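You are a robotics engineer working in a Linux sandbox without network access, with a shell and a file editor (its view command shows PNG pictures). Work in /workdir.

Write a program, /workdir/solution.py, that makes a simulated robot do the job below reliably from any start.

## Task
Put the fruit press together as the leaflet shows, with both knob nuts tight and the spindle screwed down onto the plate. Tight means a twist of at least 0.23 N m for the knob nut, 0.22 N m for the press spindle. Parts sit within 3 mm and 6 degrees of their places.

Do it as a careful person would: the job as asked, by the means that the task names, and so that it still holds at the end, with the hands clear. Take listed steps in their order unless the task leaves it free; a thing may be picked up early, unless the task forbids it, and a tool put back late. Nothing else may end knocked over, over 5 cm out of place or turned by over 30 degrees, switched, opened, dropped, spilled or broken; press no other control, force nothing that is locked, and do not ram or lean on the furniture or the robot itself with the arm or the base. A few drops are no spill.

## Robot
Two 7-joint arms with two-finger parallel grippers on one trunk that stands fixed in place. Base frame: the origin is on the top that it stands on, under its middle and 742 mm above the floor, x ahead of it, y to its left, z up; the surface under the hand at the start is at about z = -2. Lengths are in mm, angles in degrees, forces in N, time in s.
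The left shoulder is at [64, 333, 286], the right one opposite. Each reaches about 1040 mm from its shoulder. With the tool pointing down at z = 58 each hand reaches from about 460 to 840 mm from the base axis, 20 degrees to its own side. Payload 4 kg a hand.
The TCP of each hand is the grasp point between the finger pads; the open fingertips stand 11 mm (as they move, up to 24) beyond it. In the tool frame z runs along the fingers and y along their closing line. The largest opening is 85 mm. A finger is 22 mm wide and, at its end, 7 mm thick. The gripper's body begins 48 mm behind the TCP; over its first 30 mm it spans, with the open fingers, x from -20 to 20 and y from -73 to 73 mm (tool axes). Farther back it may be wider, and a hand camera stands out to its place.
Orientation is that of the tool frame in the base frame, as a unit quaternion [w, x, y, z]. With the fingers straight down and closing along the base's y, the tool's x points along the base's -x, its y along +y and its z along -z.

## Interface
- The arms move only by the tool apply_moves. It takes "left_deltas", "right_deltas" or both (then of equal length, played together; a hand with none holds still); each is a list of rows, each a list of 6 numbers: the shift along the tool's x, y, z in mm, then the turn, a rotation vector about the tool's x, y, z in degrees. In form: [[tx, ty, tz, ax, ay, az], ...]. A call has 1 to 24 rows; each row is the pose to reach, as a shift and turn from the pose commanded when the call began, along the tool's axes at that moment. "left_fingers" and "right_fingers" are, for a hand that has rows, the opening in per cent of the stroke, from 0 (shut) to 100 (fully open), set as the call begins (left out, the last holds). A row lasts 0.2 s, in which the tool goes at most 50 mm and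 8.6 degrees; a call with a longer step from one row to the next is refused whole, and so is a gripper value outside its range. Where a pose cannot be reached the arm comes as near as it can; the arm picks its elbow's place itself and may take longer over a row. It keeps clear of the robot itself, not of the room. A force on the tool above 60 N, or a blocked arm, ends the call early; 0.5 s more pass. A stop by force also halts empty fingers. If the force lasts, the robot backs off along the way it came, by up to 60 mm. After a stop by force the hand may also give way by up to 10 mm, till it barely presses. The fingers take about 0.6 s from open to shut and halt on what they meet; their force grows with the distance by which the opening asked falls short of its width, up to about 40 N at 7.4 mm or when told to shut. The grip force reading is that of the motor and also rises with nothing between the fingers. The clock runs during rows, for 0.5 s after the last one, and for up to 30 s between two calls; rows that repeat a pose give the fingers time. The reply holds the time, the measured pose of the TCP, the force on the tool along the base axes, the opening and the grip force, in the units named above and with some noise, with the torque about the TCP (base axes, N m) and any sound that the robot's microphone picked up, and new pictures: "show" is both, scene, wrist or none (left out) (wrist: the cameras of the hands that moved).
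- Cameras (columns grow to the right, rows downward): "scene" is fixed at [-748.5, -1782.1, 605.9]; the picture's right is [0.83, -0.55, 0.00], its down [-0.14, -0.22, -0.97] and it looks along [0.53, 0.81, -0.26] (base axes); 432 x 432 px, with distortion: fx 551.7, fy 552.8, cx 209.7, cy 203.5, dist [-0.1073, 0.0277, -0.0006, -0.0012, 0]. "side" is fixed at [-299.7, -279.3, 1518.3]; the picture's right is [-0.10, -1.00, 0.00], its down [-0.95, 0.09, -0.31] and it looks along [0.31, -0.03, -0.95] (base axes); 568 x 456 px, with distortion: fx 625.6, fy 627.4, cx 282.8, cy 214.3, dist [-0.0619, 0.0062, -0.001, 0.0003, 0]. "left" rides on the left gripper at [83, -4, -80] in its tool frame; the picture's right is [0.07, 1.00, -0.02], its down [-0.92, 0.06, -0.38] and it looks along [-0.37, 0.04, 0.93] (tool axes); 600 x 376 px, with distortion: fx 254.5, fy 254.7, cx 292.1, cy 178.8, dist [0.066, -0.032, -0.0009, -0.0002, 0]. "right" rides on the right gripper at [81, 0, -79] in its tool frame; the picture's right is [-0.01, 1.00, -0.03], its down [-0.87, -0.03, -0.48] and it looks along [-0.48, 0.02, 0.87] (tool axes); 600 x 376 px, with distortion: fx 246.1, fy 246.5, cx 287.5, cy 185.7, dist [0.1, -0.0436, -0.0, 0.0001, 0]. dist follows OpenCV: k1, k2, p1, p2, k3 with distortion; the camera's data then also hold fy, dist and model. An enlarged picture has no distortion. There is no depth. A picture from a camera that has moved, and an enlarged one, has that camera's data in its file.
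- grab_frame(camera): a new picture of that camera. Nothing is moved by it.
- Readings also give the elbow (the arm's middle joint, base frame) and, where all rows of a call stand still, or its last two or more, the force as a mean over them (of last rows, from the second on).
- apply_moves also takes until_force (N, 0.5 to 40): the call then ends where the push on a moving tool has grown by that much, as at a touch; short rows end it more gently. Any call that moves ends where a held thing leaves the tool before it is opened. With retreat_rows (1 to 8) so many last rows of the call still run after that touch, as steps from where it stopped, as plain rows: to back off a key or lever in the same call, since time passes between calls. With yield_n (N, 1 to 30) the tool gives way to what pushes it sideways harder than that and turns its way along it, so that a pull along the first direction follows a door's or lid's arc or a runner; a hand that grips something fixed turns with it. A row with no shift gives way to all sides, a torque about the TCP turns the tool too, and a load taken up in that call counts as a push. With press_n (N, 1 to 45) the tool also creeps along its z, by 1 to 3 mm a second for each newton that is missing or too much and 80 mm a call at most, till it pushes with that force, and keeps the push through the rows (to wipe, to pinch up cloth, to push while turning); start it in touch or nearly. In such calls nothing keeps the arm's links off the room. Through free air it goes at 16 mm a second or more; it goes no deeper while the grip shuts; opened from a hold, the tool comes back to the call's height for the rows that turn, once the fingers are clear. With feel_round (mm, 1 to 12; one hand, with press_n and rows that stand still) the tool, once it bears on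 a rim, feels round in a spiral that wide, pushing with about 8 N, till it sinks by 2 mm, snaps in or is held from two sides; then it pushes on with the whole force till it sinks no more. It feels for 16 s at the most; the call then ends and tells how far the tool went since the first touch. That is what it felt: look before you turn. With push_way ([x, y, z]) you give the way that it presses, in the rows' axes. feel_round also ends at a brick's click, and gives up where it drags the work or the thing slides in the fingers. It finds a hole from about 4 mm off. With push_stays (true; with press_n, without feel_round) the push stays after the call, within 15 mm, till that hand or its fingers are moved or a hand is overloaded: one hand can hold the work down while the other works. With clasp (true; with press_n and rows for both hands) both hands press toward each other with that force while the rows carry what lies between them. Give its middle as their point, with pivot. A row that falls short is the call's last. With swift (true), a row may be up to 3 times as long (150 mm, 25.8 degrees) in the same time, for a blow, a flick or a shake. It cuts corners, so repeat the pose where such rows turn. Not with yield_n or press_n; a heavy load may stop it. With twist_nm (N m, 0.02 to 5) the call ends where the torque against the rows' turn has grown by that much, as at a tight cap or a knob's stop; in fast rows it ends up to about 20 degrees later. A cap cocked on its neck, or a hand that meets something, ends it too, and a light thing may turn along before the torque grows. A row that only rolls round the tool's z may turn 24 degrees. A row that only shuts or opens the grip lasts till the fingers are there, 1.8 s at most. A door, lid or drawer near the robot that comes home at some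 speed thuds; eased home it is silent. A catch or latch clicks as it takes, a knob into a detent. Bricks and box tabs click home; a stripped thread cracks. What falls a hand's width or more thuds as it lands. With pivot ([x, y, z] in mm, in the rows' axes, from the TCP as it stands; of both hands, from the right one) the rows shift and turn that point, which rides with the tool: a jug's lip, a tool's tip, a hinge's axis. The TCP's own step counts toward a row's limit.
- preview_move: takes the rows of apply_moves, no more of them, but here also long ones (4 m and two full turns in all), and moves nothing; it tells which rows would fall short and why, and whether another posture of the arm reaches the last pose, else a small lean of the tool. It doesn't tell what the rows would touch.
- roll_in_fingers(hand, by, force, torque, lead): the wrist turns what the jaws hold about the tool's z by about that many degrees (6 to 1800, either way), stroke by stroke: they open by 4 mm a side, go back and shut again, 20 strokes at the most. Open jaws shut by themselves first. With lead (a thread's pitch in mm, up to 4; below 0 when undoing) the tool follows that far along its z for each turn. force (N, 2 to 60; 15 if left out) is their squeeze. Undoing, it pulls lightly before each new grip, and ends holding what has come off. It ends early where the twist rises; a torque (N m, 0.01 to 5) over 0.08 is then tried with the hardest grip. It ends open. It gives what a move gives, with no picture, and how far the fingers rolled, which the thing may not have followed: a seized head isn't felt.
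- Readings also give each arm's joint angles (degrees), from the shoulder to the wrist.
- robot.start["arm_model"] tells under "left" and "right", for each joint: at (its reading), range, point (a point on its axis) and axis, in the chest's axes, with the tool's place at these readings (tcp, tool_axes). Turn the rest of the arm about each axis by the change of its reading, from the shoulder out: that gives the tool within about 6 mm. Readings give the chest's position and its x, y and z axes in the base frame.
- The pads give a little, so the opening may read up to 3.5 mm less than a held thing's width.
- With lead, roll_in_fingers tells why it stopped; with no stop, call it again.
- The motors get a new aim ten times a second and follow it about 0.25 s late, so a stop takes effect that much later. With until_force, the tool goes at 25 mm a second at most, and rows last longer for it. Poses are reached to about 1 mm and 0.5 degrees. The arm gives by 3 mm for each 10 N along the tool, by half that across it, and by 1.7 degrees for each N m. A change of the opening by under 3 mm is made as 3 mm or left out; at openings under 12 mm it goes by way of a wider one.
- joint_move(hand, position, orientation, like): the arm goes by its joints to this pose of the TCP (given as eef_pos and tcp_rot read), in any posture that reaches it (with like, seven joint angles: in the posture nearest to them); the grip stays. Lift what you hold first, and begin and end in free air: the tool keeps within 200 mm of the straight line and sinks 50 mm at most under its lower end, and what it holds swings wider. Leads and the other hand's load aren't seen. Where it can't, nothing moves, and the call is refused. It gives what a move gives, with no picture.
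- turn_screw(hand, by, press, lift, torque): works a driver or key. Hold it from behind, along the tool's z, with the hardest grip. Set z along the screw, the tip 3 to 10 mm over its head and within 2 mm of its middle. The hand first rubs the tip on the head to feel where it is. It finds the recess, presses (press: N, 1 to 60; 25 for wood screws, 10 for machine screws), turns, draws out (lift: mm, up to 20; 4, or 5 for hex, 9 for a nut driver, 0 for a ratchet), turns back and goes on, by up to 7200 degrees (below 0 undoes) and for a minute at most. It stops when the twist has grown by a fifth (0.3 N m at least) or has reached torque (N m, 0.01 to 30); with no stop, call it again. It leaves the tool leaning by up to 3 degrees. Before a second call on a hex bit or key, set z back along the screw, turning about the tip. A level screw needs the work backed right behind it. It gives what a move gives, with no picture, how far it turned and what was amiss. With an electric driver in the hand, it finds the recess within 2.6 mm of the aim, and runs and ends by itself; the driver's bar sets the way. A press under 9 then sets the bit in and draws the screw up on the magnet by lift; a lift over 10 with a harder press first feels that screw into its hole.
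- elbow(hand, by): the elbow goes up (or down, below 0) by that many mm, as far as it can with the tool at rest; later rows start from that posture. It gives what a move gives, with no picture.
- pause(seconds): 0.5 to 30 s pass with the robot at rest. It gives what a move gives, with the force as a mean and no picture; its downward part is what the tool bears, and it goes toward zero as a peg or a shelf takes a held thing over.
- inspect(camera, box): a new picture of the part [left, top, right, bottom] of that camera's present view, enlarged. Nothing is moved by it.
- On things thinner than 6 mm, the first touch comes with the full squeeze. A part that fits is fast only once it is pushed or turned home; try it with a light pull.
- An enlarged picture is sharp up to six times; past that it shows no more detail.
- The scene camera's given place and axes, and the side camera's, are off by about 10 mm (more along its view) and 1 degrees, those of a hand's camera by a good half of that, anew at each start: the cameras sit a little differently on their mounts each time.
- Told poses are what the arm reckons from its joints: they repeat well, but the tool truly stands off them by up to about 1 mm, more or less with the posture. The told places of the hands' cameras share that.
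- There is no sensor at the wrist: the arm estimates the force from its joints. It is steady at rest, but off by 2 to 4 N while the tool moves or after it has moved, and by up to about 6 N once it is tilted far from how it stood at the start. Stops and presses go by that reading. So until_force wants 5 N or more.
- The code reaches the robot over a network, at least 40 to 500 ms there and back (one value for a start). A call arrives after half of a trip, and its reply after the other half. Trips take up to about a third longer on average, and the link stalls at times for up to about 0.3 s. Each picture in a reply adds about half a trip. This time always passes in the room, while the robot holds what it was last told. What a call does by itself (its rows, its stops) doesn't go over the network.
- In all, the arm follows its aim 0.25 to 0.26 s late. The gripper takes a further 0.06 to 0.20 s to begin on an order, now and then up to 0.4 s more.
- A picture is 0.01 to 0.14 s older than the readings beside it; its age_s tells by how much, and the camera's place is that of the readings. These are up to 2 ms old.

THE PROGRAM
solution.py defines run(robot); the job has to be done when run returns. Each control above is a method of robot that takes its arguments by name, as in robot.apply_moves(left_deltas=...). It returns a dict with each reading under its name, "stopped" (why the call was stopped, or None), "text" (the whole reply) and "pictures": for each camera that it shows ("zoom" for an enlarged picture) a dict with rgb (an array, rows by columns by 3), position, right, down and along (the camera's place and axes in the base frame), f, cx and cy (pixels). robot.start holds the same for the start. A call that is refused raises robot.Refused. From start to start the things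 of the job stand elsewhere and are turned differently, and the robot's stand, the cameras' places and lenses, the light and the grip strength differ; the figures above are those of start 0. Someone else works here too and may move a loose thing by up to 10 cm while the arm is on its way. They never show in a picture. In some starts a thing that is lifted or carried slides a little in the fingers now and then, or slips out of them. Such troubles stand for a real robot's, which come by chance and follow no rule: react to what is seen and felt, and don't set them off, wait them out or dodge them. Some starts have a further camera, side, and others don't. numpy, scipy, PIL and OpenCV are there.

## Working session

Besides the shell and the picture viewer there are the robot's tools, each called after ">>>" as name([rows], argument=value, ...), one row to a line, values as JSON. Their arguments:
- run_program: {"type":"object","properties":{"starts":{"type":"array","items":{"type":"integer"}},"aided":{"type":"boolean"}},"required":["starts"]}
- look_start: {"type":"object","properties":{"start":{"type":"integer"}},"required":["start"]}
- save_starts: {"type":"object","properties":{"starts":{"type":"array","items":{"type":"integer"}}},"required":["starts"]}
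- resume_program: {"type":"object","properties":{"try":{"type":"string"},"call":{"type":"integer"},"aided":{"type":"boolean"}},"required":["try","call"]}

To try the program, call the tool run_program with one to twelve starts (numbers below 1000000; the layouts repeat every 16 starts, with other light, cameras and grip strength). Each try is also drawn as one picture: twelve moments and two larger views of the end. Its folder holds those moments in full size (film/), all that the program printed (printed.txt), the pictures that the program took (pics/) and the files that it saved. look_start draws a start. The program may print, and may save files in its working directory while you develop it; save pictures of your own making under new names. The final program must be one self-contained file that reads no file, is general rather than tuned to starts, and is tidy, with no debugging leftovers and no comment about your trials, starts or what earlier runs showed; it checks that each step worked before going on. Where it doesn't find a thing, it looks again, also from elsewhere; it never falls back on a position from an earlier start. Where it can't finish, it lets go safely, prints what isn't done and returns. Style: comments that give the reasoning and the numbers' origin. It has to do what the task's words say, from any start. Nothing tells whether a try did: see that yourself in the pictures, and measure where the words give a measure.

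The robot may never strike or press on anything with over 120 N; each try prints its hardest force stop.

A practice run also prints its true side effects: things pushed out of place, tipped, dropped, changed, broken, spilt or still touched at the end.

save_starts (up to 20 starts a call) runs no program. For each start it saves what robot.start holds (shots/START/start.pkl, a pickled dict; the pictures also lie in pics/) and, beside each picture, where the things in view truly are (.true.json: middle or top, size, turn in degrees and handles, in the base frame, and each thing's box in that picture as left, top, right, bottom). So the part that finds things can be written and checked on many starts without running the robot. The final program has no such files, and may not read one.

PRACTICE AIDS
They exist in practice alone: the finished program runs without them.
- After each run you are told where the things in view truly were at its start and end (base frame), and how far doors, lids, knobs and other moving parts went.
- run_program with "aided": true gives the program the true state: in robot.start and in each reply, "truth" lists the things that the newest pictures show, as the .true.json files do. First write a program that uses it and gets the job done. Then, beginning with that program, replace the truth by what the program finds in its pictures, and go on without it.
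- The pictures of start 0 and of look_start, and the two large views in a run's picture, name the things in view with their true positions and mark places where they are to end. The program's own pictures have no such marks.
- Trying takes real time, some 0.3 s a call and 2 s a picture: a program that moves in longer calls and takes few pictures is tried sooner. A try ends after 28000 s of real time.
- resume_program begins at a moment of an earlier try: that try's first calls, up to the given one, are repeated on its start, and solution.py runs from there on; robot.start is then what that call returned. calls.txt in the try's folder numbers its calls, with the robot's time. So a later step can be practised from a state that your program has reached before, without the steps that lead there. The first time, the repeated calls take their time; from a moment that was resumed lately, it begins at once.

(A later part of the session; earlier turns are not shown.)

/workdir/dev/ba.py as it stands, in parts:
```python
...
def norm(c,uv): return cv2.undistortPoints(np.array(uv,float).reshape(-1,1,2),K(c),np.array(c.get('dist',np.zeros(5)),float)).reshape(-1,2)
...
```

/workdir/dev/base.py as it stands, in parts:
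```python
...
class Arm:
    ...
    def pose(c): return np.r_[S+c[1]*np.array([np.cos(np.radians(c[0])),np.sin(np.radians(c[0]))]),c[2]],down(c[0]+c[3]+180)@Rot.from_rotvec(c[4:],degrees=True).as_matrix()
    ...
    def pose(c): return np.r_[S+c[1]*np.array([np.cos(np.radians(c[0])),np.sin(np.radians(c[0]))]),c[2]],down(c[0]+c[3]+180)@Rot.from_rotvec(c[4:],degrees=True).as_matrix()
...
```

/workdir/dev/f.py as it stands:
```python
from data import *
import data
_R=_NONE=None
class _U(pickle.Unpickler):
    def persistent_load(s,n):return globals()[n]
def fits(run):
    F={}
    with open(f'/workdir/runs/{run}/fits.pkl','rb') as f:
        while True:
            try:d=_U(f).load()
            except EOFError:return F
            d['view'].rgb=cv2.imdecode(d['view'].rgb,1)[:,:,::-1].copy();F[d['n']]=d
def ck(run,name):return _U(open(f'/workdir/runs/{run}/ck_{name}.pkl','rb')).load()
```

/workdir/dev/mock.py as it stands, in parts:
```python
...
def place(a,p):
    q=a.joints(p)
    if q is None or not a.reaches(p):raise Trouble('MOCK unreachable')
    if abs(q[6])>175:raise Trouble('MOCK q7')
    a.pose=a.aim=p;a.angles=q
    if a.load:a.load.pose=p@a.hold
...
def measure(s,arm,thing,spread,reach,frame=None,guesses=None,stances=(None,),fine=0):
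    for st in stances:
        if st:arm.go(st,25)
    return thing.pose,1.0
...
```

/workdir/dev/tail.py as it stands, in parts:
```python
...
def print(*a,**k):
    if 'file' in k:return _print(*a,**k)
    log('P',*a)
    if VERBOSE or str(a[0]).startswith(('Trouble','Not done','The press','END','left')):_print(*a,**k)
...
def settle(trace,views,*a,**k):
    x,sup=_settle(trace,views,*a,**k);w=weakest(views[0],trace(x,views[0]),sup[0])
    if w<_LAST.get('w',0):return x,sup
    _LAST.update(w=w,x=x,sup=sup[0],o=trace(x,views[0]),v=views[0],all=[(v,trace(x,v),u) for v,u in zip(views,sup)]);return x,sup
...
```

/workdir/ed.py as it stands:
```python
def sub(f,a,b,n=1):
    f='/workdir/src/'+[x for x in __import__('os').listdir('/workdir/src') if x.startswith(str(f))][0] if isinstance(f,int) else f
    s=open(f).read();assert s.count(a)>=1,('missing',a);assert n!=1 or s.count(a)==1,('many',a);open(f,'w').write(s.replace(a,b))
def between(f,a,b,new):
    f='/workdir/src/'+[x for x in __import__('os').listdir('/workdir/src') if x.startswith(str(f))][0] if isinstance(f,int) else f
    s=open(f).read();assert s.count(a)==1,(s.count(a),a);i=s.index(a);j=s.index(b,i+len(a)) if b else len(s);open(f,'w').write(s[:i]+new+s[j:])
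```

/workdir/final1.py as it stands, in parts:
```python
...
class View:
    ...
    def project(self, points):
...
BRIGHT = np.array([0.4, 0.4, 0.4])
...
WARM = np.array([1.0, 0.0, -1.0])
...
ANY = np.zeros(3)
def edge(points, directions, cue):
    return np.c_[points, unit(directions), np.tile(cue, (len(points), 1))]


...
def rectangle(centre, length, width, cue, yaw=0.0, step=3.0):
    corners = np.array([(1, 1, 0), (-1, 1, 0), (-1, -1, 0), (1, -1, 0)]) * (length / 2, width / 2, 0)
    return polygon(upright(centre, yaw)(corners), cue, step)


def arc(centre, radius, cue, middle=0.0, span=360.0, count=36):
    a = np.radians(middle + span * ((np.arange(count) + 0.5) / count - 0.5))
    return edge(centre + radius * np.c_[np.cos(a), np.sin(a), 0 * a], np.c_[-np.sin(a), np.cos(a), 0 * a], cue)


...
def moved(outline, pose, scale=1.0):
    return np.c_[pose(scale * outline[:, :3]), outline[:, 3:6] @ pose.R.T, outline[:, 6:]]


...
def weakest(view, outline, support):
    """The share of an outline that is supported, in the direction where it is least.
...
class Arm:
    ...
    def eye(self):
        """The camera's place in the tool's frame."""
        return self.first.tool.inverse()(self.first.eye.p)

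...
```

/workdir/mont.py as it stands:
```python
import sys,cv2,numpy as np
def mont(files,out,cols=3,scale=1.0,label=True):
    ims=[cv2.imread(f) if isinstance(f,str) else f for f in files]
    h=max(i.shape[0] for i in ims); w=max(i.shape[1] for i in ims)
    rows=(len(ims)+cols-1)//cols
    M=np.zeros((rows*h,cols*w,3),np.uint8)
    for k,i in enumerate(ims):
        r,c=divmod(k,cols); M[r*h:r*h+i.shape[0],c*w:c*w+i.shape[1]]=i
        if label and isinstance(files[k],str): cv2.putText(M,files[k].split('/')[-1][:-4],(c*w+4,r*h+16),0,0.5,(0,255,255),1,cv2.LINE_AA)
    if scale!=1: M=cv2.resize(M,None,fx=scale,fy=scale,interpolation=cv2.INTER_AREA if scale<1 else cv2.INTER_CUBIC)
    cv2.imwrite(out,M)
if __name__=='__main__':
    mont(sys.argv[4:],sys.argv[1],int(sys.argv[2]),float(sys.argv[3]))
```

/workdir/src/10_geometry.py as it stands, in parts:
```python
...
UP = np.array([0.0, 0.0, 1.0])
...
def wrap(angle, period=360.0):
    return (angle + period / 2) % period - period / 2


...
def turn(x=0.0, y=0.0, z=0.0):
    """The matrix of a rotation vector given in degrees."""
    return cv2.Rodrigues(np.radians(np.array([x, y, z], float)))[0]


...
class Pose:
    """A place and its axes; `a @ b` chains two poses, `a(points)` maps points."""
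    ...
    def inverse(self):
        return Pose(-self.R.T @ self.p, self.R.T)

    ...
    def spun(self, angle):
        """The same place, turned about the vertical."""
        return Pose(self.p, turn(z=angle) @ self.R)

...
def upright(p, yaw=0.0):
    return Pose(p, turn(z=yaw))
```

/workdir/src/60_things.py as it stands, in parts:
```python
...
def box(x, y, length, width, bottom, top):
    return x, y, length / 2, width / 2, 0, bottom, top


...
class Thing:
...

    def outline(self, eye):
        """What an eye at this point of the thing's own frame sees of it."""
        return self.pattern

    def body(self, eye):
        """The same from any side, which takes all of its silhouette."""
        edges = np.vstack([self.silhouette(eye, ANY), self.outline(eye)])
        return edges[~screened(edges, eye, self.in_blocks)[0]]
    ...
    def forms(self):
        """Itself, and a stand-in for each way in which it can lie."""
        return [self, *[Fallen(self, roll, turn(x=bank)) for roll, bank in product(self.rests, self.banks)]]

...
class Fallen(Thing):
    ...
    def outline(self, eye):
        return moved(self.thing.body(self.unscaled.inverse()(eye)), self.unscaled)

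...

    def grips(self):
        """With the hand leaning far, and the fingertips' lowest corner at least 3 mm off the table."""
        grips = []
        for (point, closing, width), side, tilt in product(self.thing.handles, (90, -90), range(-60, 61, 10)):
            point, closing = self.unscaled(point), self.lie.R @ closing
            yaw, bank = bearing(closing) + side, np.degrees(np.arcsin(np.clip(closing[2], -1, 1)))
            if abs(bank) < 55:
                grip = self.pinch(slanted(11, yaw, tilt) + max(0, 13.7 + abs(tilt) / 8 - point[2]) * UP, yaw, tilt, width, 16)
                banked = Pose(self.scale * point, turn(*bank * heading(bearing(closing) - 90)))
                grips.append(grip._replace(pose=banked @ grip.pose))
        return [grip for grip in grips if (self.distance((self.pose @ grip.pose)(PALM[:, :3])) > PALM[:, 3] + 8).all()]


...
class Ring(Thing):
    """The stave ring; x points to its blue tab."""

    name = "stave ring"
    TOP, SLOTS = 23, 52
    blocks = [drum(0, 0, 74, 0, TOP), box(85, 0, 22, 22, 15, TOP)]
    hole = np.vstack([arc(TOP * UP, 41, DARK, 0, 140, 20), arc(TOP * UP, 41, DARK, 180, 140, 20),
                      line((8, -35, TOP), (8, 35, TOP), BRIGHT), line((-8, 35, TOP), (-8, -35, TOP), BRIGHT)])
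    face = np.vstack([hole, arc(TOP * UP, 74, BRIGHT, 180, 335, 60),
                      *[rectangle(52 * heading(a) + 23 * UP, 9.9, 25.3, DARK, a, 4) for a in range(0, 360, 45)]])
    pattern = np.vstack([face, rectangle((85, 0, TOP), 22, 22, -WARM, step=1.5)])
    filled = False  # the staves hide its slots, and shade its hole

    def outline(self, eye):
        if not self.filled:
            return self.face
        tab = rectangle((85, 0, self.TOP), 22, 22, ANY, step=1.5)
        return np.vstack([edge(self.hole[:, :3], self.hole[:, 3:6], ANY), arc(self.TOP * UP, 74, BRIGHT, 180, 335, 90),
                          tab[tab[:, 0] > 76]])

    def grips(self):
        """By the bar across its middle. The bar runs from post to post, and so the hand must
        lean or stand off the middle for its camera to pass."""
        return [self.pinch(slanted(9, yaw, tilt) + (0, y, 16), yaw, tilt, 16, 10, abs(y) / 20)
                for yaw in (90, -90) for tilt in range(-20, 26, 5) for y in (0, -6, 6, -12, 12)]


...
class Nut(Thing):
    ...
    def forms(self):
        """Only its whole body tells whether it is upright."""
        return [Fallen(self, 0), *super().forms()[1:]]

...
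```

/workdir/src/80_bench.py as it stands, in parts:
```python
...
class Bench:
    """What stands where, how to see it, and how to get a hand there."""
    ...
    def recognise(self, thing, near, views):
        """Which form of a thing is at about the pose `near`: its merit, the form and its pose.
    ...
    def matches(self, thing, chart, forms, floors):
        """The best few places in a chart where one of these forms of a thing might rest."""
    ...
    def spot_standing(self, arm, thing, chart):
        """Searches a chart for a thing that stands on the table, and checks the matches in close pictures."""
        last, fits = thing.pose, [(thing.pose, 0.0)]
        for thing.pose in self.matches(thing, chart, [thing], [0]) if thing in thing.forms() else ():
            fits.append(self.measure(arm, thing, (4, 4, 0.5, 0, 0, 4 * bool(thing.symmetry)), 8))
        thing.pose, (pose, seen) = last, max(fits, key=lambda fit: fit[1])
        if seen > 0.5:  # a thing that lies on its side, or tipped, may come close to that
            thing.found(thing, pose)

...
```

```bash
cd /workdir && cat src/70_arm.py | sed -n 1,240p | grep -n "def \|class " && sed -n '/def facing/,/^$/p;/def zoom/,/^$/p' src/70_arm.py && cat dev/data.py | head -20 && ls runs | tail -30
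```

```text
3:class Arm:
8:    def __init__(self, robot, name):
18:    def read(self, reply):
27:    def imagine(self, pose, opening, load=None, hold=None):
31:    def note(self, reply, aim):
43:    def joints(self, pose):
58:    def links(self, angles):
68:    def reaches(self, pose):
73:    def strain(self, pose):
81:    def spheres(self, pose, opening):
91:    def rows(self, poses):
101:    def way(self, goal, step=45.0, start=None):
110:    def follow(self, poses, opening=None, **options):
121:    def roll(self, angle, step, pitch=0.0, **options):
126:    def go(self, goal, step=45.0, **options):
136:    def trim(self, goal, within=0.4):
147:    def set_fingers(self, opening):
150:    def shut(self, thing, grip):
156:    def swing(self, goal):
172:    def station(self, azimuth, spin=0.0, reach=312.0, z=400.0, tilt=0.0):
176:    def facing(self, point, distance, yaw, slant=0.0):
182:    def park(self):
188:    def unpark(self):
196:    def eye(self):
200:    def calibrate(self, views):
206:        def adopt(mount, count):
217:    def look(self):
220:    def zoom(self, points, margin):
230:def look_from(stations):
    def facing(self, point, distance, yaw, slant=0.0):
        """The pose from which the camera looks down on a point, 15 degrees off the tool's
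        axis: that is near the picture's middle, yet clear of the fingers."""
        axes = hand_axes(yaw, 15 + slant)
        return Pose(point - axes @ (self.eye + distance * turn(y=-15)[:, 2]), axes)

    def zoom(self, points, margin):
        """An enlarged picture of points and `margin` mm around them."""
        around = np.vstack([points + margin * heading(a) for a in range(0, 360, 45)])
        pixels = self.first.project((self.first.tool @ self.pose.inverse())(around))
        low = np.clip(pixels.min(0), 0, self.first.size - 50)
        high = np.clip(pixels.max(0), low + 50, self.first.size)
        reply = self.robot.inspect(camera=self.name, box=np.r_[low, high].tolist())
        return View(reply["pictures"]["zoom"], self.mount, self.pose)

import glob,pickle,os,sys,json,time
src=''.join(open(f).read() for f in sorted(glob.glob('/workdir/src/*.py')))
exec(compile(src,'src','exec'))
sys.path.append('/workdir')
from mont import mont
np.set_printoptions(suppress=True,precision=2,linewidth=200)
def load(run):
    L=pickle.load(open(f'{run}/log.pkl','rb'))
    for c in L:
        if c['rgb'].ndim<3:c['rgb']=cv2.imdecode(c['rgb'],1)
    return L
SUR={int(r.split('start')[1]):r for r in glob.glob('/workdir/runs/00[89]_start*')}
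def mounts(k,force=False):
    f=f'/workdir/dev/mount{k}.npy'
    if force or not os.path.exists(f):
        L=load(SUR[k]);M=[]
        for a in('left','right'):
            t=time.time();V=[View(c,Pose(),Pose(c['p'],c['R'])) for c in L if c['arm']==a]
            m,n=calibrate(V);M.append(np.r_[m.p,turn_vector(m.R)]);print(k,a,M[-1],n,round(time.time()-t,1))
        np.save(f,M)
075_start54
076_start55
076_start56
076_start57
076_start58
076_start59
076_start60
076_start61
077_start2000
077_start2001
077_start2002
077_start2003
077_start2004
077_start2005
077_start2006
077_start2007
078_start2000
078_start2003
079_start64
079_start65
079_start66
079_start67
079_start70
079_start73
080_start80
080_start81
080_start83
080_start86
080_start89
080_start92
```

```bash
cd /workdir && python3 - <<'E'
from ed import *
between(60,'''    def outline(self, eye):
        if not self.filled:''','''    def grips(self):
        """By the bar''','''    def outline(self, eye):
        if not self.filled:
            return np.vstack([self.face, self.tab])
        shaded = np.vstack([self.hole, self.tab])
        return np.vstack([edge(shaded[:, :3], shaded[:, 3:6], ANY), arc(self.TOP * UP, 74, BRIGHT, 180, 335, 90)])

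''')
sub(60,'''    filled = False  # the staves hide''','''    tab = pattern[pattern[:, 0] > 76]
    filled = False  # the staves hide''')
sub(80,'''        """Searches a chart for a thing that stands on the table, and checks the matches in close pictures."""
        last, fits = thing.pose, [(thing.pose, 0.0)]
        for thing.pose in self.matches(thing, chart, [thing], [0]) if thing in thing.forms() else ():
''','''        """Searches a chart for a thing that stands on the table, and checks the matches in close
        pictures, both ways round: the fingers may have hidden the ring's tab."""
        last, fits = thing.pose, [(thing.pose, 0.0)]
        places = self.matches(thing, chart, [thing], [0]) if thing in thing.forms() else ()
        for thing.pose in [place.spun(yaw) for place in places for yaw in (thing.yaws if thing.symmetry == 1 else [0])]:
''')
E
cat > dev/t_tab.py <<'E'
from f import *
class A:
    load=None
    def zoom(s,*a):return s.view
for run in sorted(glob.glob('/workdir/runs/080_*')+glob.glob('/workdir/runs/076_*')):
    run=os.path.basename(run)
    try:F=fits(run)
    except Exception as e:print(run,e);continue
    out=[]
    for n,d in F.items():
        t=d['thing']
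        if t.name!='stave ring' or t.filled or d.get('pin'):continue
        b=Bench.__new__(Bench);b.things=d['things']
        for o in b.things:o.__dict__.setdefault('fallen',None)
        a=A();a.view=d['view'];a.opening=d['opening'];p0=t.pose
        p,s=b.measure(a,t,d['spread'],d['reach'],d['frame'])
        t.pose=p0.spun(180);p2,s2=b.measure(a,t,d['spread'],d['reach'],d['frame'])
        out.append((n,d['seen'],s,s2,np.linalg.norm(p.p-d['pose'].p),abs(wrap(p.yaw-d['pose'].yaw)),d['held']))
    o=np.array(out)
    print(run,len(o),'min seen old/new',o[:,1].min().round(2),o[:,2].min().round(2),'drop max',(o[:,1]-o[:,2]).max().round(2),'shift max',o[o[:,1]>.42,4].max().round(2),'yaw',o[o[:,1]>.42,5].max().round(2),'first',o[:2,2:4].ravel())
    if run.endswith('83'):print(o[:8,:4].round(2).tolist())
E
cd dev && timeout 550 python3 t_tab.py
```

```text
076_start55 16 min seen old/new 0.59 0.52 drop max 0.25 shift max 0.13 yaw 1.16 first [0.75 0.76 0.74 0.74]
076_start56 17 min seen old/new 0.73 0.62 drop max 0.23 shift max 0.28 yaw 1.23 first [0.86 0.78 0.84 0.75]
076_start57 16 min seen old/new 0.74 0.6 drop max 0.27 shift max 0.34 yaw 1.17 first [0.78 0.78 0.77 0.76]
076_start58 15 min seen old/new 0.52 0.51 drop max 0.29 shift max 0.25 yaw 0.89 first [0.75 0.74 0.75 0.74]
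076_start59 31 min seen old/new 0.56 0.41 drop max 0.23 shift max 0.82 yaw 1.11 first [0.79 0.79 0.76 0.81]
076_start60 15 min seen old/new 0.63 0.63 drop max 0.28 shift max 0.11 yaw 1.07 first [0.86 0.76 0.84 0.74]
076_start61 17 min seen old/new 0.58 0.58 drop max 0.23 shift max 0.94 yaw 1.18 first [0.75 0.76 0.74 0.73]
080_start80 15 min seen old/new 0.51 0.46 drop max 0.24 shift max 1.18 yaw 0.9 first [0.86 0.76 0.86 0.75]
080_start81 15 min seen old/new 0.47 0.4 drop max 0.23 shift max 0.19 yaw 0.73 first [0.77 0.78 0.75 0.75]
080_start83 37 min seen old/new 0.01 0.01 drop max 0.24 shift max 0.15 yaw 0.13 first [0.84 0.76 0.01 0.02]
[[6.0, 0.96, 0.84, 0.76], [7.0, 0.01, 0.01, 0.02], [8.0, 0.99, 0.79, 0.86], [9.0, 0.99, 0.77, 0.78], [10.0, 0.99, 0.75, 0.76], [11.0, 0.93, 0.69, 0.71], [12.0, 0.94, 0.71, 0.72], [13.0, 0.61, 0.71, 0.73]]
080_start86 16 min seen old/new 0.57 0.61 drop max 0.31 shift max 0.2 yaw 1.96 first [0.87 0.77 0.85 0.75]
080_start89 19 min seen old/new 0.53 0.56 drop max 0.33 shift max 0.25 yaw 1.37 first [0.78 0.78 0.75 0.75]
080_start92 16 min seen old/new 0.55 0.43 drop max 0.23 shift max 0.26 yaw 1.09 first [0.86 0.77 0.85 0.76]
```

```bash
cd /workdir && grep -n "STEP\|TAKE\|REC\| P \|DROP" runs/080_start89/log.txt | cut -c1-200 | tail -60
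```

```text
664:[663 1942s]   REC 285 1 stave 0.00 roll 0 at [ 488. -331.   -9.] lean 0 bank 0 flat TRUE-fit [-122.4, -33.1, -49.5] tilt 90
665:[664 1942s]   REC 286 1 stave 0.00 roll 0 at [ 504. -294.   39.] lean 0 bank 0 flat TRUE-fit [-106.4, 68.1, -17.3] tilt 0
671:[671 2000s]   REC 288 2 stave 0.00 roll 0 at [ 352. -376.  -10.] lean 0 bank 0 flat TRUE-fit [13.2, 13.6, -49.0] tilt 90
678:[679 2017s]   REC 292 1 stave 0.00 roll 0 at [ 434. -116.   11.] lean 0 bank 0 flat TRUE-fit [-37.0, -33.0, 10.0] tilt 0
679:[680 2017s]   REC 293 1 stave 0.76 roll 0 at [ 325. -150.   21.] lean 0 bank 16 free TRUE-fit [1.2, -0.3, 0.3] tilt 0
680:[681 2017s]   REC 294 1 stave 0.80 roll 0 at [ 397. -149.   19.] lean 0 bank -70 free TRUE-fit [0.6, -0.9, 2.0] tilt 0
681:[682 2017s]   REC 295 1 stave 0.00 roll 0 at [ 433. -235.   11.] lean 0 bank 0 flat TRUE-fit [-34.6, 9.9, 10.0] tilt 0
682:[683 2017s]   REC 296 1 stave 0.00 roll 0 at [ 390. -104.   11.] lean 0 bank 0 flat TRUE-fit [-27.4, -32.2, 10.0] tilt 0
683:[684 2017s]   REC 297 1 stave 0.00 roll 0 at [ 485. -195.   -9.] lean 0 bank 0 flat TRUE-fit [-65.9, 9.2, 30.6] tilt 0
689:[691 2083s]   REC 299 2 stave 0.00 roll 0 at [ 402. -146.   11.] lean 0 bank 0 flat TRUE-fit [-4.3, -4.7, 10.0] tilt 0
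697:[700 2128s]   REC 301 2 stave 0.00 roll 0 at [ 325. -150.   10.] lean 0 bank 0 flat TRUE-fit [1.7, 0.7, 11.1] tilt 0
704:[708 2141s]   REC 305 1 stave 0.00 roll 0 at [ 333. -152.   39.] lean 0 bank 0 flat TRUE-fit [-11.4, 6.3, -17.3] tilt 0
705:[709 2141s]   REC 306 1 stave 0.00 roll 0 at [ 434. -116.   11.] lean 0 bank 0 flat TRUE-fit [-37.0, -32.7, 10.0] tilt 0
706:[710 2141s]   REC 307 1 stave 0.78 roll 0 at [ 309. -183.   49.] lean 6 bank 179 free TRUE-fit [-9.2, -4.3, -26.5] tilt 0
707:[711 2141s]   REC 308 1 stave 0.82 roll 0 at [ 398. -150.   20.] lean 0 bank -75 free TRUE-fit [0.5, -0.6, 1.7] tilt 0
708:[712 2141s]   REC 309 1 stave 0.00 roll 0 at [ 357. -310.   11.] lean 0 bank 0 flat TRUE-fit [8.8, 68.0, 10.0] tilt 0
709:[713 2141s]   REC 310 1 stave 0.00 roll 0 at [ 433. -245.   11.] lean 0 bank 0 flat TRUE-fit [-35.3, 19.8, 10.0] tilt 0
715:[720 2210s]   REC 312 2 stave 0.00 roll 0 at [ 398. -149.   12.] lean 0 bank 0 flat TRUE-fit [-0.3, -1.7, 9.4] tilt 0
723:[729 2246s]   REC 314 2 stave 0.00 roll 0 at [ 309. -194.   40.] lean 0 bank 0 flat TRUE-fit [-3.1, 6.7, -18.5] tilt 0
730:[737 2267s]   REC 318 1 stave 0.00 roll 0 at [ 299. -158.   39.] lean 0 bank 0 flat TRUE-fit [22.8, 12.7, -17.2] tilt 0
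731:[738 2267s]   REC 319 1 stave 0.00 roll 0 at [ 321. -244.   39.] lean 0 bank 0 flat TRUE-fit [40.8, 7.4, -17.3] tilt 0
732:[739 2267s]   REC 320 1 stave 0.00 roll 0 at [ 326. -245.   39.] lean 0 bank 0 flat TRUE-fit [37.7, 2.1, -17.3] tilt 0
733:[740 2267s]   REC 321 1 stave 0.00 roll 0 at [ 249. -308.   -9.] lean 0 bank 0 flat TRUE-fit [113.8, -53.8, -49.4] tilt 90
734:[741 2267s]   REC 322 1 stave 0.00 roll 0 at [ 266. -127.   -9.] lean 0 bank 0 flat TRUE-fit [58.0, -23.8, 30.6] tilt 0
735:[742 2267s]   REC 323 1 stave 0.00 roll 0 at [ 265. -183.   11.] lean 0 bank 0 flat TRUE-fit [47.1, -4.5, 10.0] tilt 0
741:[749 2325s]   REC 327 1 stave 0.00 roll 0 at [ 322. -245.   39.] lean 0 bank 0 flat TRUE-fit [40.3, 8.0, -17.3] tilt 0
742:[750 2325s]   REC 328 1 stave 0.84 roll 90 at [ 363. -366.  -11.] lean 90 bank -3 free TRUE-fit [-0.0, 0.3, 2.3] tilt 90
743:[751 2325s]   REC 329 1 stave 0.00 roll 0 at [ 273. -297.   -9.] lean 0 bank 0 flat TRUE-fit [90.6, 59.9, 30.6] tilt 0
744:[752 2325s]   REC 330 1 stave 0.00 roll 0 at [ 277. -321.   39.] lean 0 bank 0 flat TRUE-fit [88.5, 78.2, -17.2] tilt 0
745:[753 2325s]   REC 331 1 stave 0.00 roll 0 at [ 330. -275.   11.] lean 0 bank 0 flat TRUE-fit [32.7, 32.3, 10.0] tilt 0
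746:[754 2325s]   REC 332 1 stave 0.00 roll 0 at [ 275. -350.   -9.] lean 0 bank 0 flat TRUE-fit [89.9, -17.4, -49.4] tilt 90
753:[762 2384s]   REC 334 2 stave 0.00 roll 0 at [ 352. -378.   -9.] lean 0 bank 0 flat TRUE-fit [13.2, 14.6, -49.8] tilt 90
760:[770 2402s]   REC 338 1 stave 0.87 roll 90 at [ 362. -365.   -9.] lean 89 bank -0 free TRUE-fit [0.7, -0.3, 0.6] tilt 90
761:[771 2402s]   REC 339 1 stave 0.00 roll 0 at [ 259. -534.   39.] lean 0 bank 0 flat TRUE-fit [106.2, 171.9, -97.2] tilt 90
762:[772 2402s]   REC 340 1 stave 0.00 roll 0 at [ 313. -428.   39.] lean 0 bank 0 flat TRUE-fit [52.2, 61.2, -97.4] tilt 90
763:[773 2402s]   REC 341 1 stave 0.00 roll 0 at [ 323. -395.   -9.] lean 0 bank 0 flat TRUE-fit [41.5, 27.7, -49.4] tilt 90
764:[774 2402s]   REC 342 1 stave 0.00 roll 0 at [ 224. -489.   39.] lean 0 bank 0 flat TRUE-fit [141.5, 125.5, -97.3] tilt 90
765:[775 2402s]   REC 343 1 stave 0.00 roll 0 at [ 260. -503.   11.] lean 0 bank 0 flat TRUE-fit [101.2, 140.3, -70.0] tilt 90
771:[782 2460s]   REC 345 2 stave 0.00 roll 0 at [ 351. -383.   -8.] lean 0 bank 0 flat TRUE-fit [14.7, 20.2, -50.2] tilt 90
778:[790 2480s]   REC 349 1 stave 0.00 roll 0 at [ 250. -524.   39.] lean 0 bank 0 flat TRUE-fit [115.4, 160.6, -97.4] tilt 90
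779:[791 2480s]   REC 350 1 stave 0.00 roll 0 at [ 224. -488.   39.] lean 0 bank 0 flat TRUE-fit [141.4, 124.9, -97.4] tilt 90
780:[792 2480s]   REC 351 1 stave 0.00 roll 0 at [ 202. -458.   39.] lean 0 bank 0 flat TRUE-fit [163.2, 95.0, -97.4] tilt 90
781:[793 2480s]   REC 352 1 stave 0.00 roll 0 at [ 260. -502.   11.] lean 0 bank 0 flat TRUE-fit [101.1, 139.6, -70.0] tilt 90
782:[794 2480s]   REC 353 1 stave 0.00 roll 0 at [ 200. -419.   11.] lean 0 bank 0 flat TRUE-fit [164.8, 51.9, -70.0] tilt 90
783:[795 2480s]   REC 354 1 stave 0.00 roll 0 at [ 309. -449.   11.] lean 0 bank 0 flat TRUE-fit [52.4, 87.0, -70.0] tilt 90
790:[803 2529s]   REC 358 1 stave 0.00 roll 0 at [ 503. -119.   39.] lean 0 bank 0 flat TRUE-fit [-106.4, -28.9, -17.2] tilt 0
791:[804 2529s]   REC 359 1 stave 0.00 roll 0 at [ 458. -201.   39.] lean 0 bank 0 flat TRUE-fit [-44.3, 17.9, -17.4] tilt 0
792:[805 2529s]   REC 360 1 stave 0.00 roll 0 at [ 514. -153.   39.] lean 0 bank 0 flat TRUE-fit [-101.3, -33.0, -17.3] tilt 0
793:[806 2529s]   REC 361 1 stave 0.00 roll 0 at [ 485. -188.   -9.] lean 0 bank 0 flat TRUE-fit [-66.2, 2.5, 30.6] tilt 0
794:[807 2529s]   REC 362 1 stave 0.00 roll 0 at [ 471. -138.   11.] lean 0 bank 0 flat TRUE-fit [-71.6, -12.9, 10.1] tilt 0
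795:[808 2529s]   REC 363 1 stave 0.00 roll 0 at [ 470. -163.   11.] lean 0 bank 0 flat TRUE-fit [-54.2, -26.3, 10.1] tilt 0
801:[815 2575s]   REC 367 1 stave 0.00 roll 0 at [454. -78.  11.] lean 0 bank 0 flat TRUE-fit [-56.6, -70.1, 10.1] tilt 0
802:[816 2575s]   REC 368 1 stave 0.00 roll 0 at [442. -86.  39.] lean 0 bank 0 flat TRUE-fit [-38.7, -61.5, -17.3] tilt 0
803:[817 2575s]   REC 369 1 stave 0.00 roll 0 at [ 446. -189.   11.] lean 0 bank 0 flat TRUE-fit [-32.9, 3.2, 10.1] tilt 0
804:[818 2575s]   REC 370 1 stave 0.67 roll 0 at [ 361. -237.   20.] lean 1 bank 173 free TRUE-fit [1.5, 1.1, 1.4] tilt 0
805:[819 2575s]   REC 371 1 stave 0.00 roll 0 at [ 507. -157.   -9.] lean 0 bank 0 flat TRUE-fit [-88.4, -27.6, 30.6] tilt 0
806:[820 2575s]   REC 372 1 stave 0.00 roll 0 at [ 506. -243.   -9.] lean 0 bank 0 flat TRUE-fit [-92.7, 55.9, 30.5] tilt 0
812:[827 2630s]   REC 374 2 stave 0.78 roll 0 at [ 362. -237.   21.] lean 0 bank -119 free TRUE-fit [0.9, -0.1, 0.4] tilt 0
813:[827 2630s] TAKE stave [ 361.9  -236.65   20.93] left cost 35.0 grip [  0.98  -5.16 112.22] yaw 90 tilt 24
863:[863 2702s] P END ring:1.0/0 stave8:147.9/90 hoop:501.6/0 plate:224.9/0 beam:309.9/0 nut2:440.0/0 spindle:413.2/0
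```

```bash
cd /workdir && cat > dev/t_tab2.py <<'E'
from f import *
R=[]
for run in sorted(glob.glob('/workdir/runs/080_*')+glob.glob('/workdir/runs/076_*')):
    run=os.path.basename(run);F=fits(run)
    d=next(d for d in F.values() if d['thing'].name=='stave ring')
    v,t=d['view'],d['thing']
    def tr(x,view):
        o=rectangle((85+x[0]/2,x[2],23+x[3]),22+x[0],22+x[1],-WARM,step=1.5);return moved(o[o[:,0]>76],d['pose'],t.scale)
    x,s=settle(tr,[v],(3,3,1,0),4);print(run,x,np.nanmean(s[0]).round(2))
    if len(R)<4:
        im=v.rgb[:,:,::-1].copy()
        for p in v.project(tr(0*x,v)[:,:3]):cv2.circle(im,tuple(np.round(p).astype(int).tolist()),1,(0,255,0),-1)
        c=v.project(d['pose'](t.scale*np.array([85,0,23.]))).astype(int);im=np.pad(im,((70,70),(70,70),(0,0)))[c[1]:c[1]+140,c[0]:c[0]+140]
        R.append(cv2.resize(im,(280,280)))
cv2.imwrite('/workdir/t.png',np.hstack(R))
E
cd dev && timeout 550 python3 t_tab2.py; cd ..; python3 mont.py t2.png 4 0.5 runs/080_start89/f{328,333,334,338,344,345,287,288}.jpg
```

```text
076_start55 [-2.66  1.35  2.61  0.  ] 0.98
076_start56 [-2.64  1.07 -0.52  0.  ] 1.0
076_start57 [-2.21  1.07  2.94  0.  ] 1.0
076_start58 [-2.18  1.2   2.54  0.  ] 1.0
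076_start59 [-3.    0.24 -1.92  0.  ] 0.92
076_start60 [-2.32  1.23 -0.65  0.  ] 1.0Traceback (most recent call last):
  File "/workdir/dev/t_tab2.py", line 9, in <module>
    x,s=settle(tr,[v],(3,3,1,0),4);print(run,x,np.nanmean(s[0]).round(2))
        ~~~~~~^^^^^^^^^^^^^^^^^^^^
  File "src", line 304, in settle
ValueError: operands could not be broadcast together with shapes (40,2) (39,2) 
```

View /workdir/t.png

```text
The path /workdir/t.png does not exist. Please provide a valid path.
```

View /workdir/t2.png

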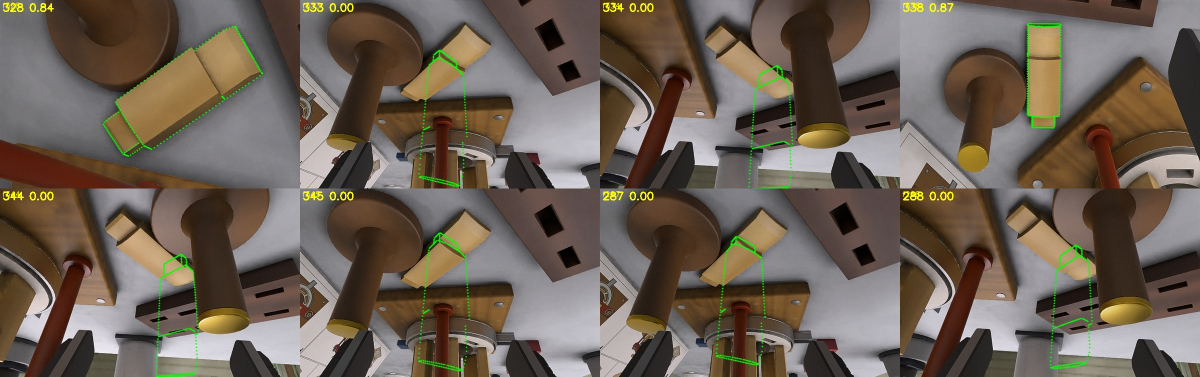

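```bash
cd /workdir && cat > dev/t_tab2.py <<'E'
from f import *
base=rectangle((0,0,0),22,22,-WARM,step=1.5);base=base[base[:,0]>-9]
for run in sorted(glob.glob('/workdir/runs/080_*')+glob.glob('/workdir/runs/076_*'))[::2]:
    run=os.path.basename(run);F=fits(run)
    D={d['view']:d for d in F.values() if d['thing'].name=='stave ring' and d['seen']>.7 and not d['thing'].filled}
    def tr(x,view):
        o=base.copy();o[:,0]=85+x[0]/2+o[:,0]*(22+x[0])/22;o[:,1]=o[:,1]*(22+x[1])/22+x[2];o[:,2]=23+x[3]
        return moved(o,D[view]['pose'],D[view]['thing'].scale)
    x,s=settle(tr,list(D),(5,5,1,6),5);print(run,len(D),x,np.nanmean(np.concatenate(s)).round(2))
E
cat > dev/t_rec.py <<'E'
from f import *
from f import _U
R={}
with open('/workdir/runs/080_start89/rec.pkl','rb') as f:
    while True:
        try:d=_U(f).load()
        except EOFError:break
        R[d['n']]=d
for n in (334,345):
    d=R[n]
    for v in d['Z']:v.rgb=cv2.imdecode(v.rgb,1)[:,:,::-1].copy()
    job=d['job'];t=d['thing'];near=d['near'];print(n,near.p,near.yaw,job.table)
    for V in ([d['Z'][0]],[d['Z'][1]],d['Z']):
        form=t.forms()[1];pose=upright((*near.p[:2],job.table),near.yaw)
        out=[]
        for reach in (18,8,3):
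            S={v:form.outline(pose.inverse()(v.eye.p)/job.scale) for v in V}
            x,su=settle(lambda x,v:moved(S[v],pose@Pose(x[:3],turn(*x[3:])),job.scale),V,(reach,reach,.5,0,0,6),reach,.6);pose=pose@Pose(x[:3],turn(*x[3:]))
            out.append([round(weakest(v,moved(S[v],pose),s),2) for v,s in zip(V,su)])
        m,fo,p=job.recognise(t,near,V)
        print('  ',out,pose.p,'|',round(m,2),t.forms().index(fo),p.p)
E
cd dev && timeout 280 python3 t_tab2.py; timeout 280 python3 t_rec.py
```

```text
076_start55 14 [ 0.1   1.9   0.68 -4.41] 0.84
076_start57 16 [-0.06  1.87  1.06 -4.19] 0.8
076_start59 29 [-0.19  1.94  1.16 -3.88] 0.8
076_start61 16 [ 0.11  1.86  0.76 -4.34] 0.84
080_start81 14 [-0.02  1.82  0.92 -4.17] 0.85
080_start86 15 [-0.05  1.81  0.89 -4.  ] 0.85
080_start92 15 [-0.09  1.91  0.82 -4.05] 0.89
334 [ 363.3  -365.56  -10.78] -136.6119716792014 -9.221550806286388
   [[0.42], [0.43], [0.43]] [ 361.31 -367.93   -9.3 ] | 0.0 0 [ 356.29 -382.24   -9.19]
   [[0.51], [0.51], [0.52]] [ 362.88 -364.69   -9.55] | 0.0 0 [ 376.4  -354.96   -9.47]
   [[0.38, 0.43], [0.4, 0.45], [0.38, 0.45]] [ 363.21 -365.36   -9.65] | 0.0 0 [ 354.71 -381.     -8.86]
345 [ 362.18 -364.77   -9.16] -136.6531613134172 -9.221550806286388
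   [[0.52], [0.53], [0.54]] [ 362.81 -365.04   -9.27] | 0.0 0 [ 368.05 -361.63   -9.25]
   [[0.52], [0.46], [0.36]] [ 360.95 -367.52   -9.33] | 0.0 0 [ 353.39 -376.6    -8.9 ]
   [[0.48, 0.47], [0.49, 0.41], [0.51, 0.4]] [ 363.01 -365.52   -9.43] | 0.0 0 [ 350.69 -382.99   -8.35]
```

```bash
cd /workdir && python3 - <<'E'
from ed import *
sub(60,'rectangle((85, 0, TOP), 22, 22, -WARM, step=1.5)','rectangle((85, 0, 19), 22, 24, -WARM, step=1.5)')
sub(60,'box(85, 0, 22, 22, 15, TOP)','box(85, 0, 22, 24, 11, 19)')
E
cat >> dev/t_rec.py <<'E'
    I=[]
    for v,s in zip(V,su):
        im=v.rgb[:,:,::-1].copy()
        for p,u in zip(v.project(moved(S[v],pose,job.scale)[:,:3]),s):cv2.circle(im,tuple(np.round(p).astype(int).tolist()),1,(0,255,0) if u>0 else (0,0,255),-1)
        c=v.project(pose.p).astype(int);I.append(cv2.resize(np.pad(im,((120,120),(120,120),(0,0)))[c[1]:c[1]+240,c[0]:c[0]+240],(480,480)))
    cv2.imwrite('/workdir/t.png',np.hstack(I));break
E
cd dev && (timeout 280 python3 t_rec.py >/dev/null &  timeout 280 python3 t_tab.py; wait)
```

```text
076_start55 16 min seen old/new 0.59 0.65 drop max 0.09 shift max 0.15 yaw 0.57 first [0.9  0.76 0.91 0.74]
076_start56 17 min seen old/new 0.73 0.78 drop max 0.11 shift max 0.14 yaw 0.66 first [0.92 0.78 0.92 0.74]
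076_start57 16 min seen old/new 0.74 0.74 drop max 0.07 shift max 0.25 yaw 0.8 first [0.9  0.78 0.91 0.76]
076_start58 15 min seen old/new 0.52 0.51 drop max 0.12 shift max 0.17 yaw 0.62 first [0.88 0.74 0.9  0.74]
076_start59 31 min seen old/new 0.56 0.62 drop max 0.11 shift max 0.25 yaw 0.77 first [0.9  0.79 0.95 0.81]
076_start60 15 min seen old/new 0.63 0.63 drop max 0.12 shift max 0.09 yaw 0.52 first [0.95 0.76 0.92 0.74]
076_start61 17 min seen old/new 0.58 0.58 drop max 0.12 shift max 0.31 yaw 0.53 first [0.91 0.76 0.9  0.73]
080_start80 15 min seen old/new 0.51 0.65 drop max 0.1 shift max 0.34 yaw 0.8 first [0.91 0.76 0.91 0.75]
080_start81 15 min seen old/new 0.47 0.56 drop max 0.09 shift max 0.1 yaw 0.61 first [0.9  0.78 0.88 0.75]
080_start83 37 min seen old/new 0.01 0.01 drop max 0.24 shift max 0.14 yaw 0.51 first [0.88 0.76 0.01 0.02]
[[6.0, 0.96, 0.88, 0.76], [7.0, 0.01, 0.01, 0.02], [8.0, 0.99, 0.79, 0.91], [9.0, 0.99, 0.77, 0.91], [10.0, 0.99, 0.75, 0.9], [11.0, 0.93, 0.69, 0.91], [12.0, 0.94, 0.71, 0.92], [13.0, 0.61, 0.72, 0.9]]
080_start86 16 min seen old/new 0.57 0.77 drop max 0.08 shift max 0.21 yaw 0.65 first [0.92 0.77 0.94 0.75]
080_start89 19 min seen old/new 0.53 0.67 drop max 0.1 shift max 0.19 yaw 1.03 first [0.92 0.78 0.91 0.75]
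080_start92 16 min seen old/new 0.55 0.64 drop max 0.07 shift max 0.2 yaw 0.94 first [0.92 0.76 0.92 0.76]
```

View /workdir/t.png

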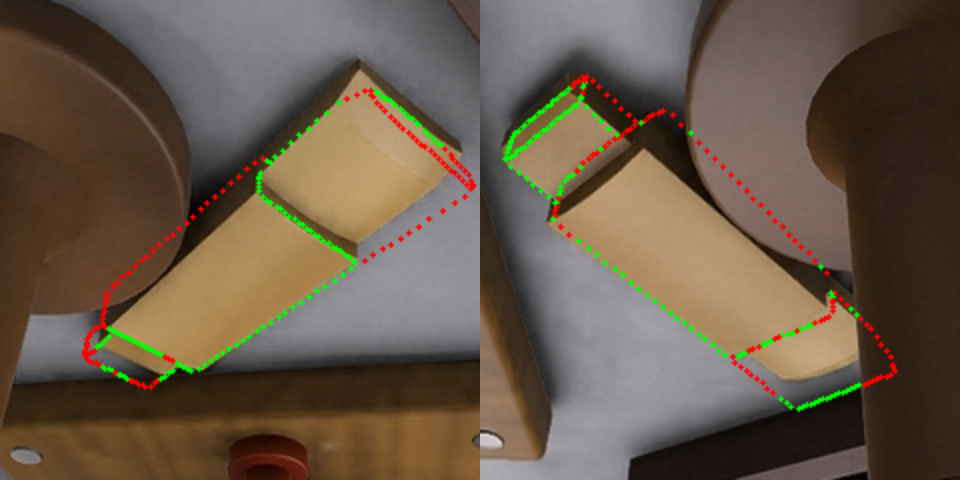

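```bash
cd /workdir/dev && sed -i 's/t.forms()\[1\]/t.forms()[5]/' t_rec.py && timeout 280 python3 t_rec.py
```

```text
334 [ 363.3  -365.56  -10.78] -136.6119716792014 -9.221550806286388
   [[0.55], [0.56], [0.56]] [ 362.73 -363.19  -10.21] | 0.0 0 [ 356.29 -382.24   -9.19]
   [[0.55], [0.53], [0.53]] [ 359.4  -364.82  -10.8 ] | 0.0 0 [ 376.4  -354.96   -9.47]
   [[0.55, 0.51], [0.56, 0.53], [0.56, 0.53]] [ 362.67 -363.8    -9.31] | 0.0 0 [ 354.71 -381.     -8.86]
```

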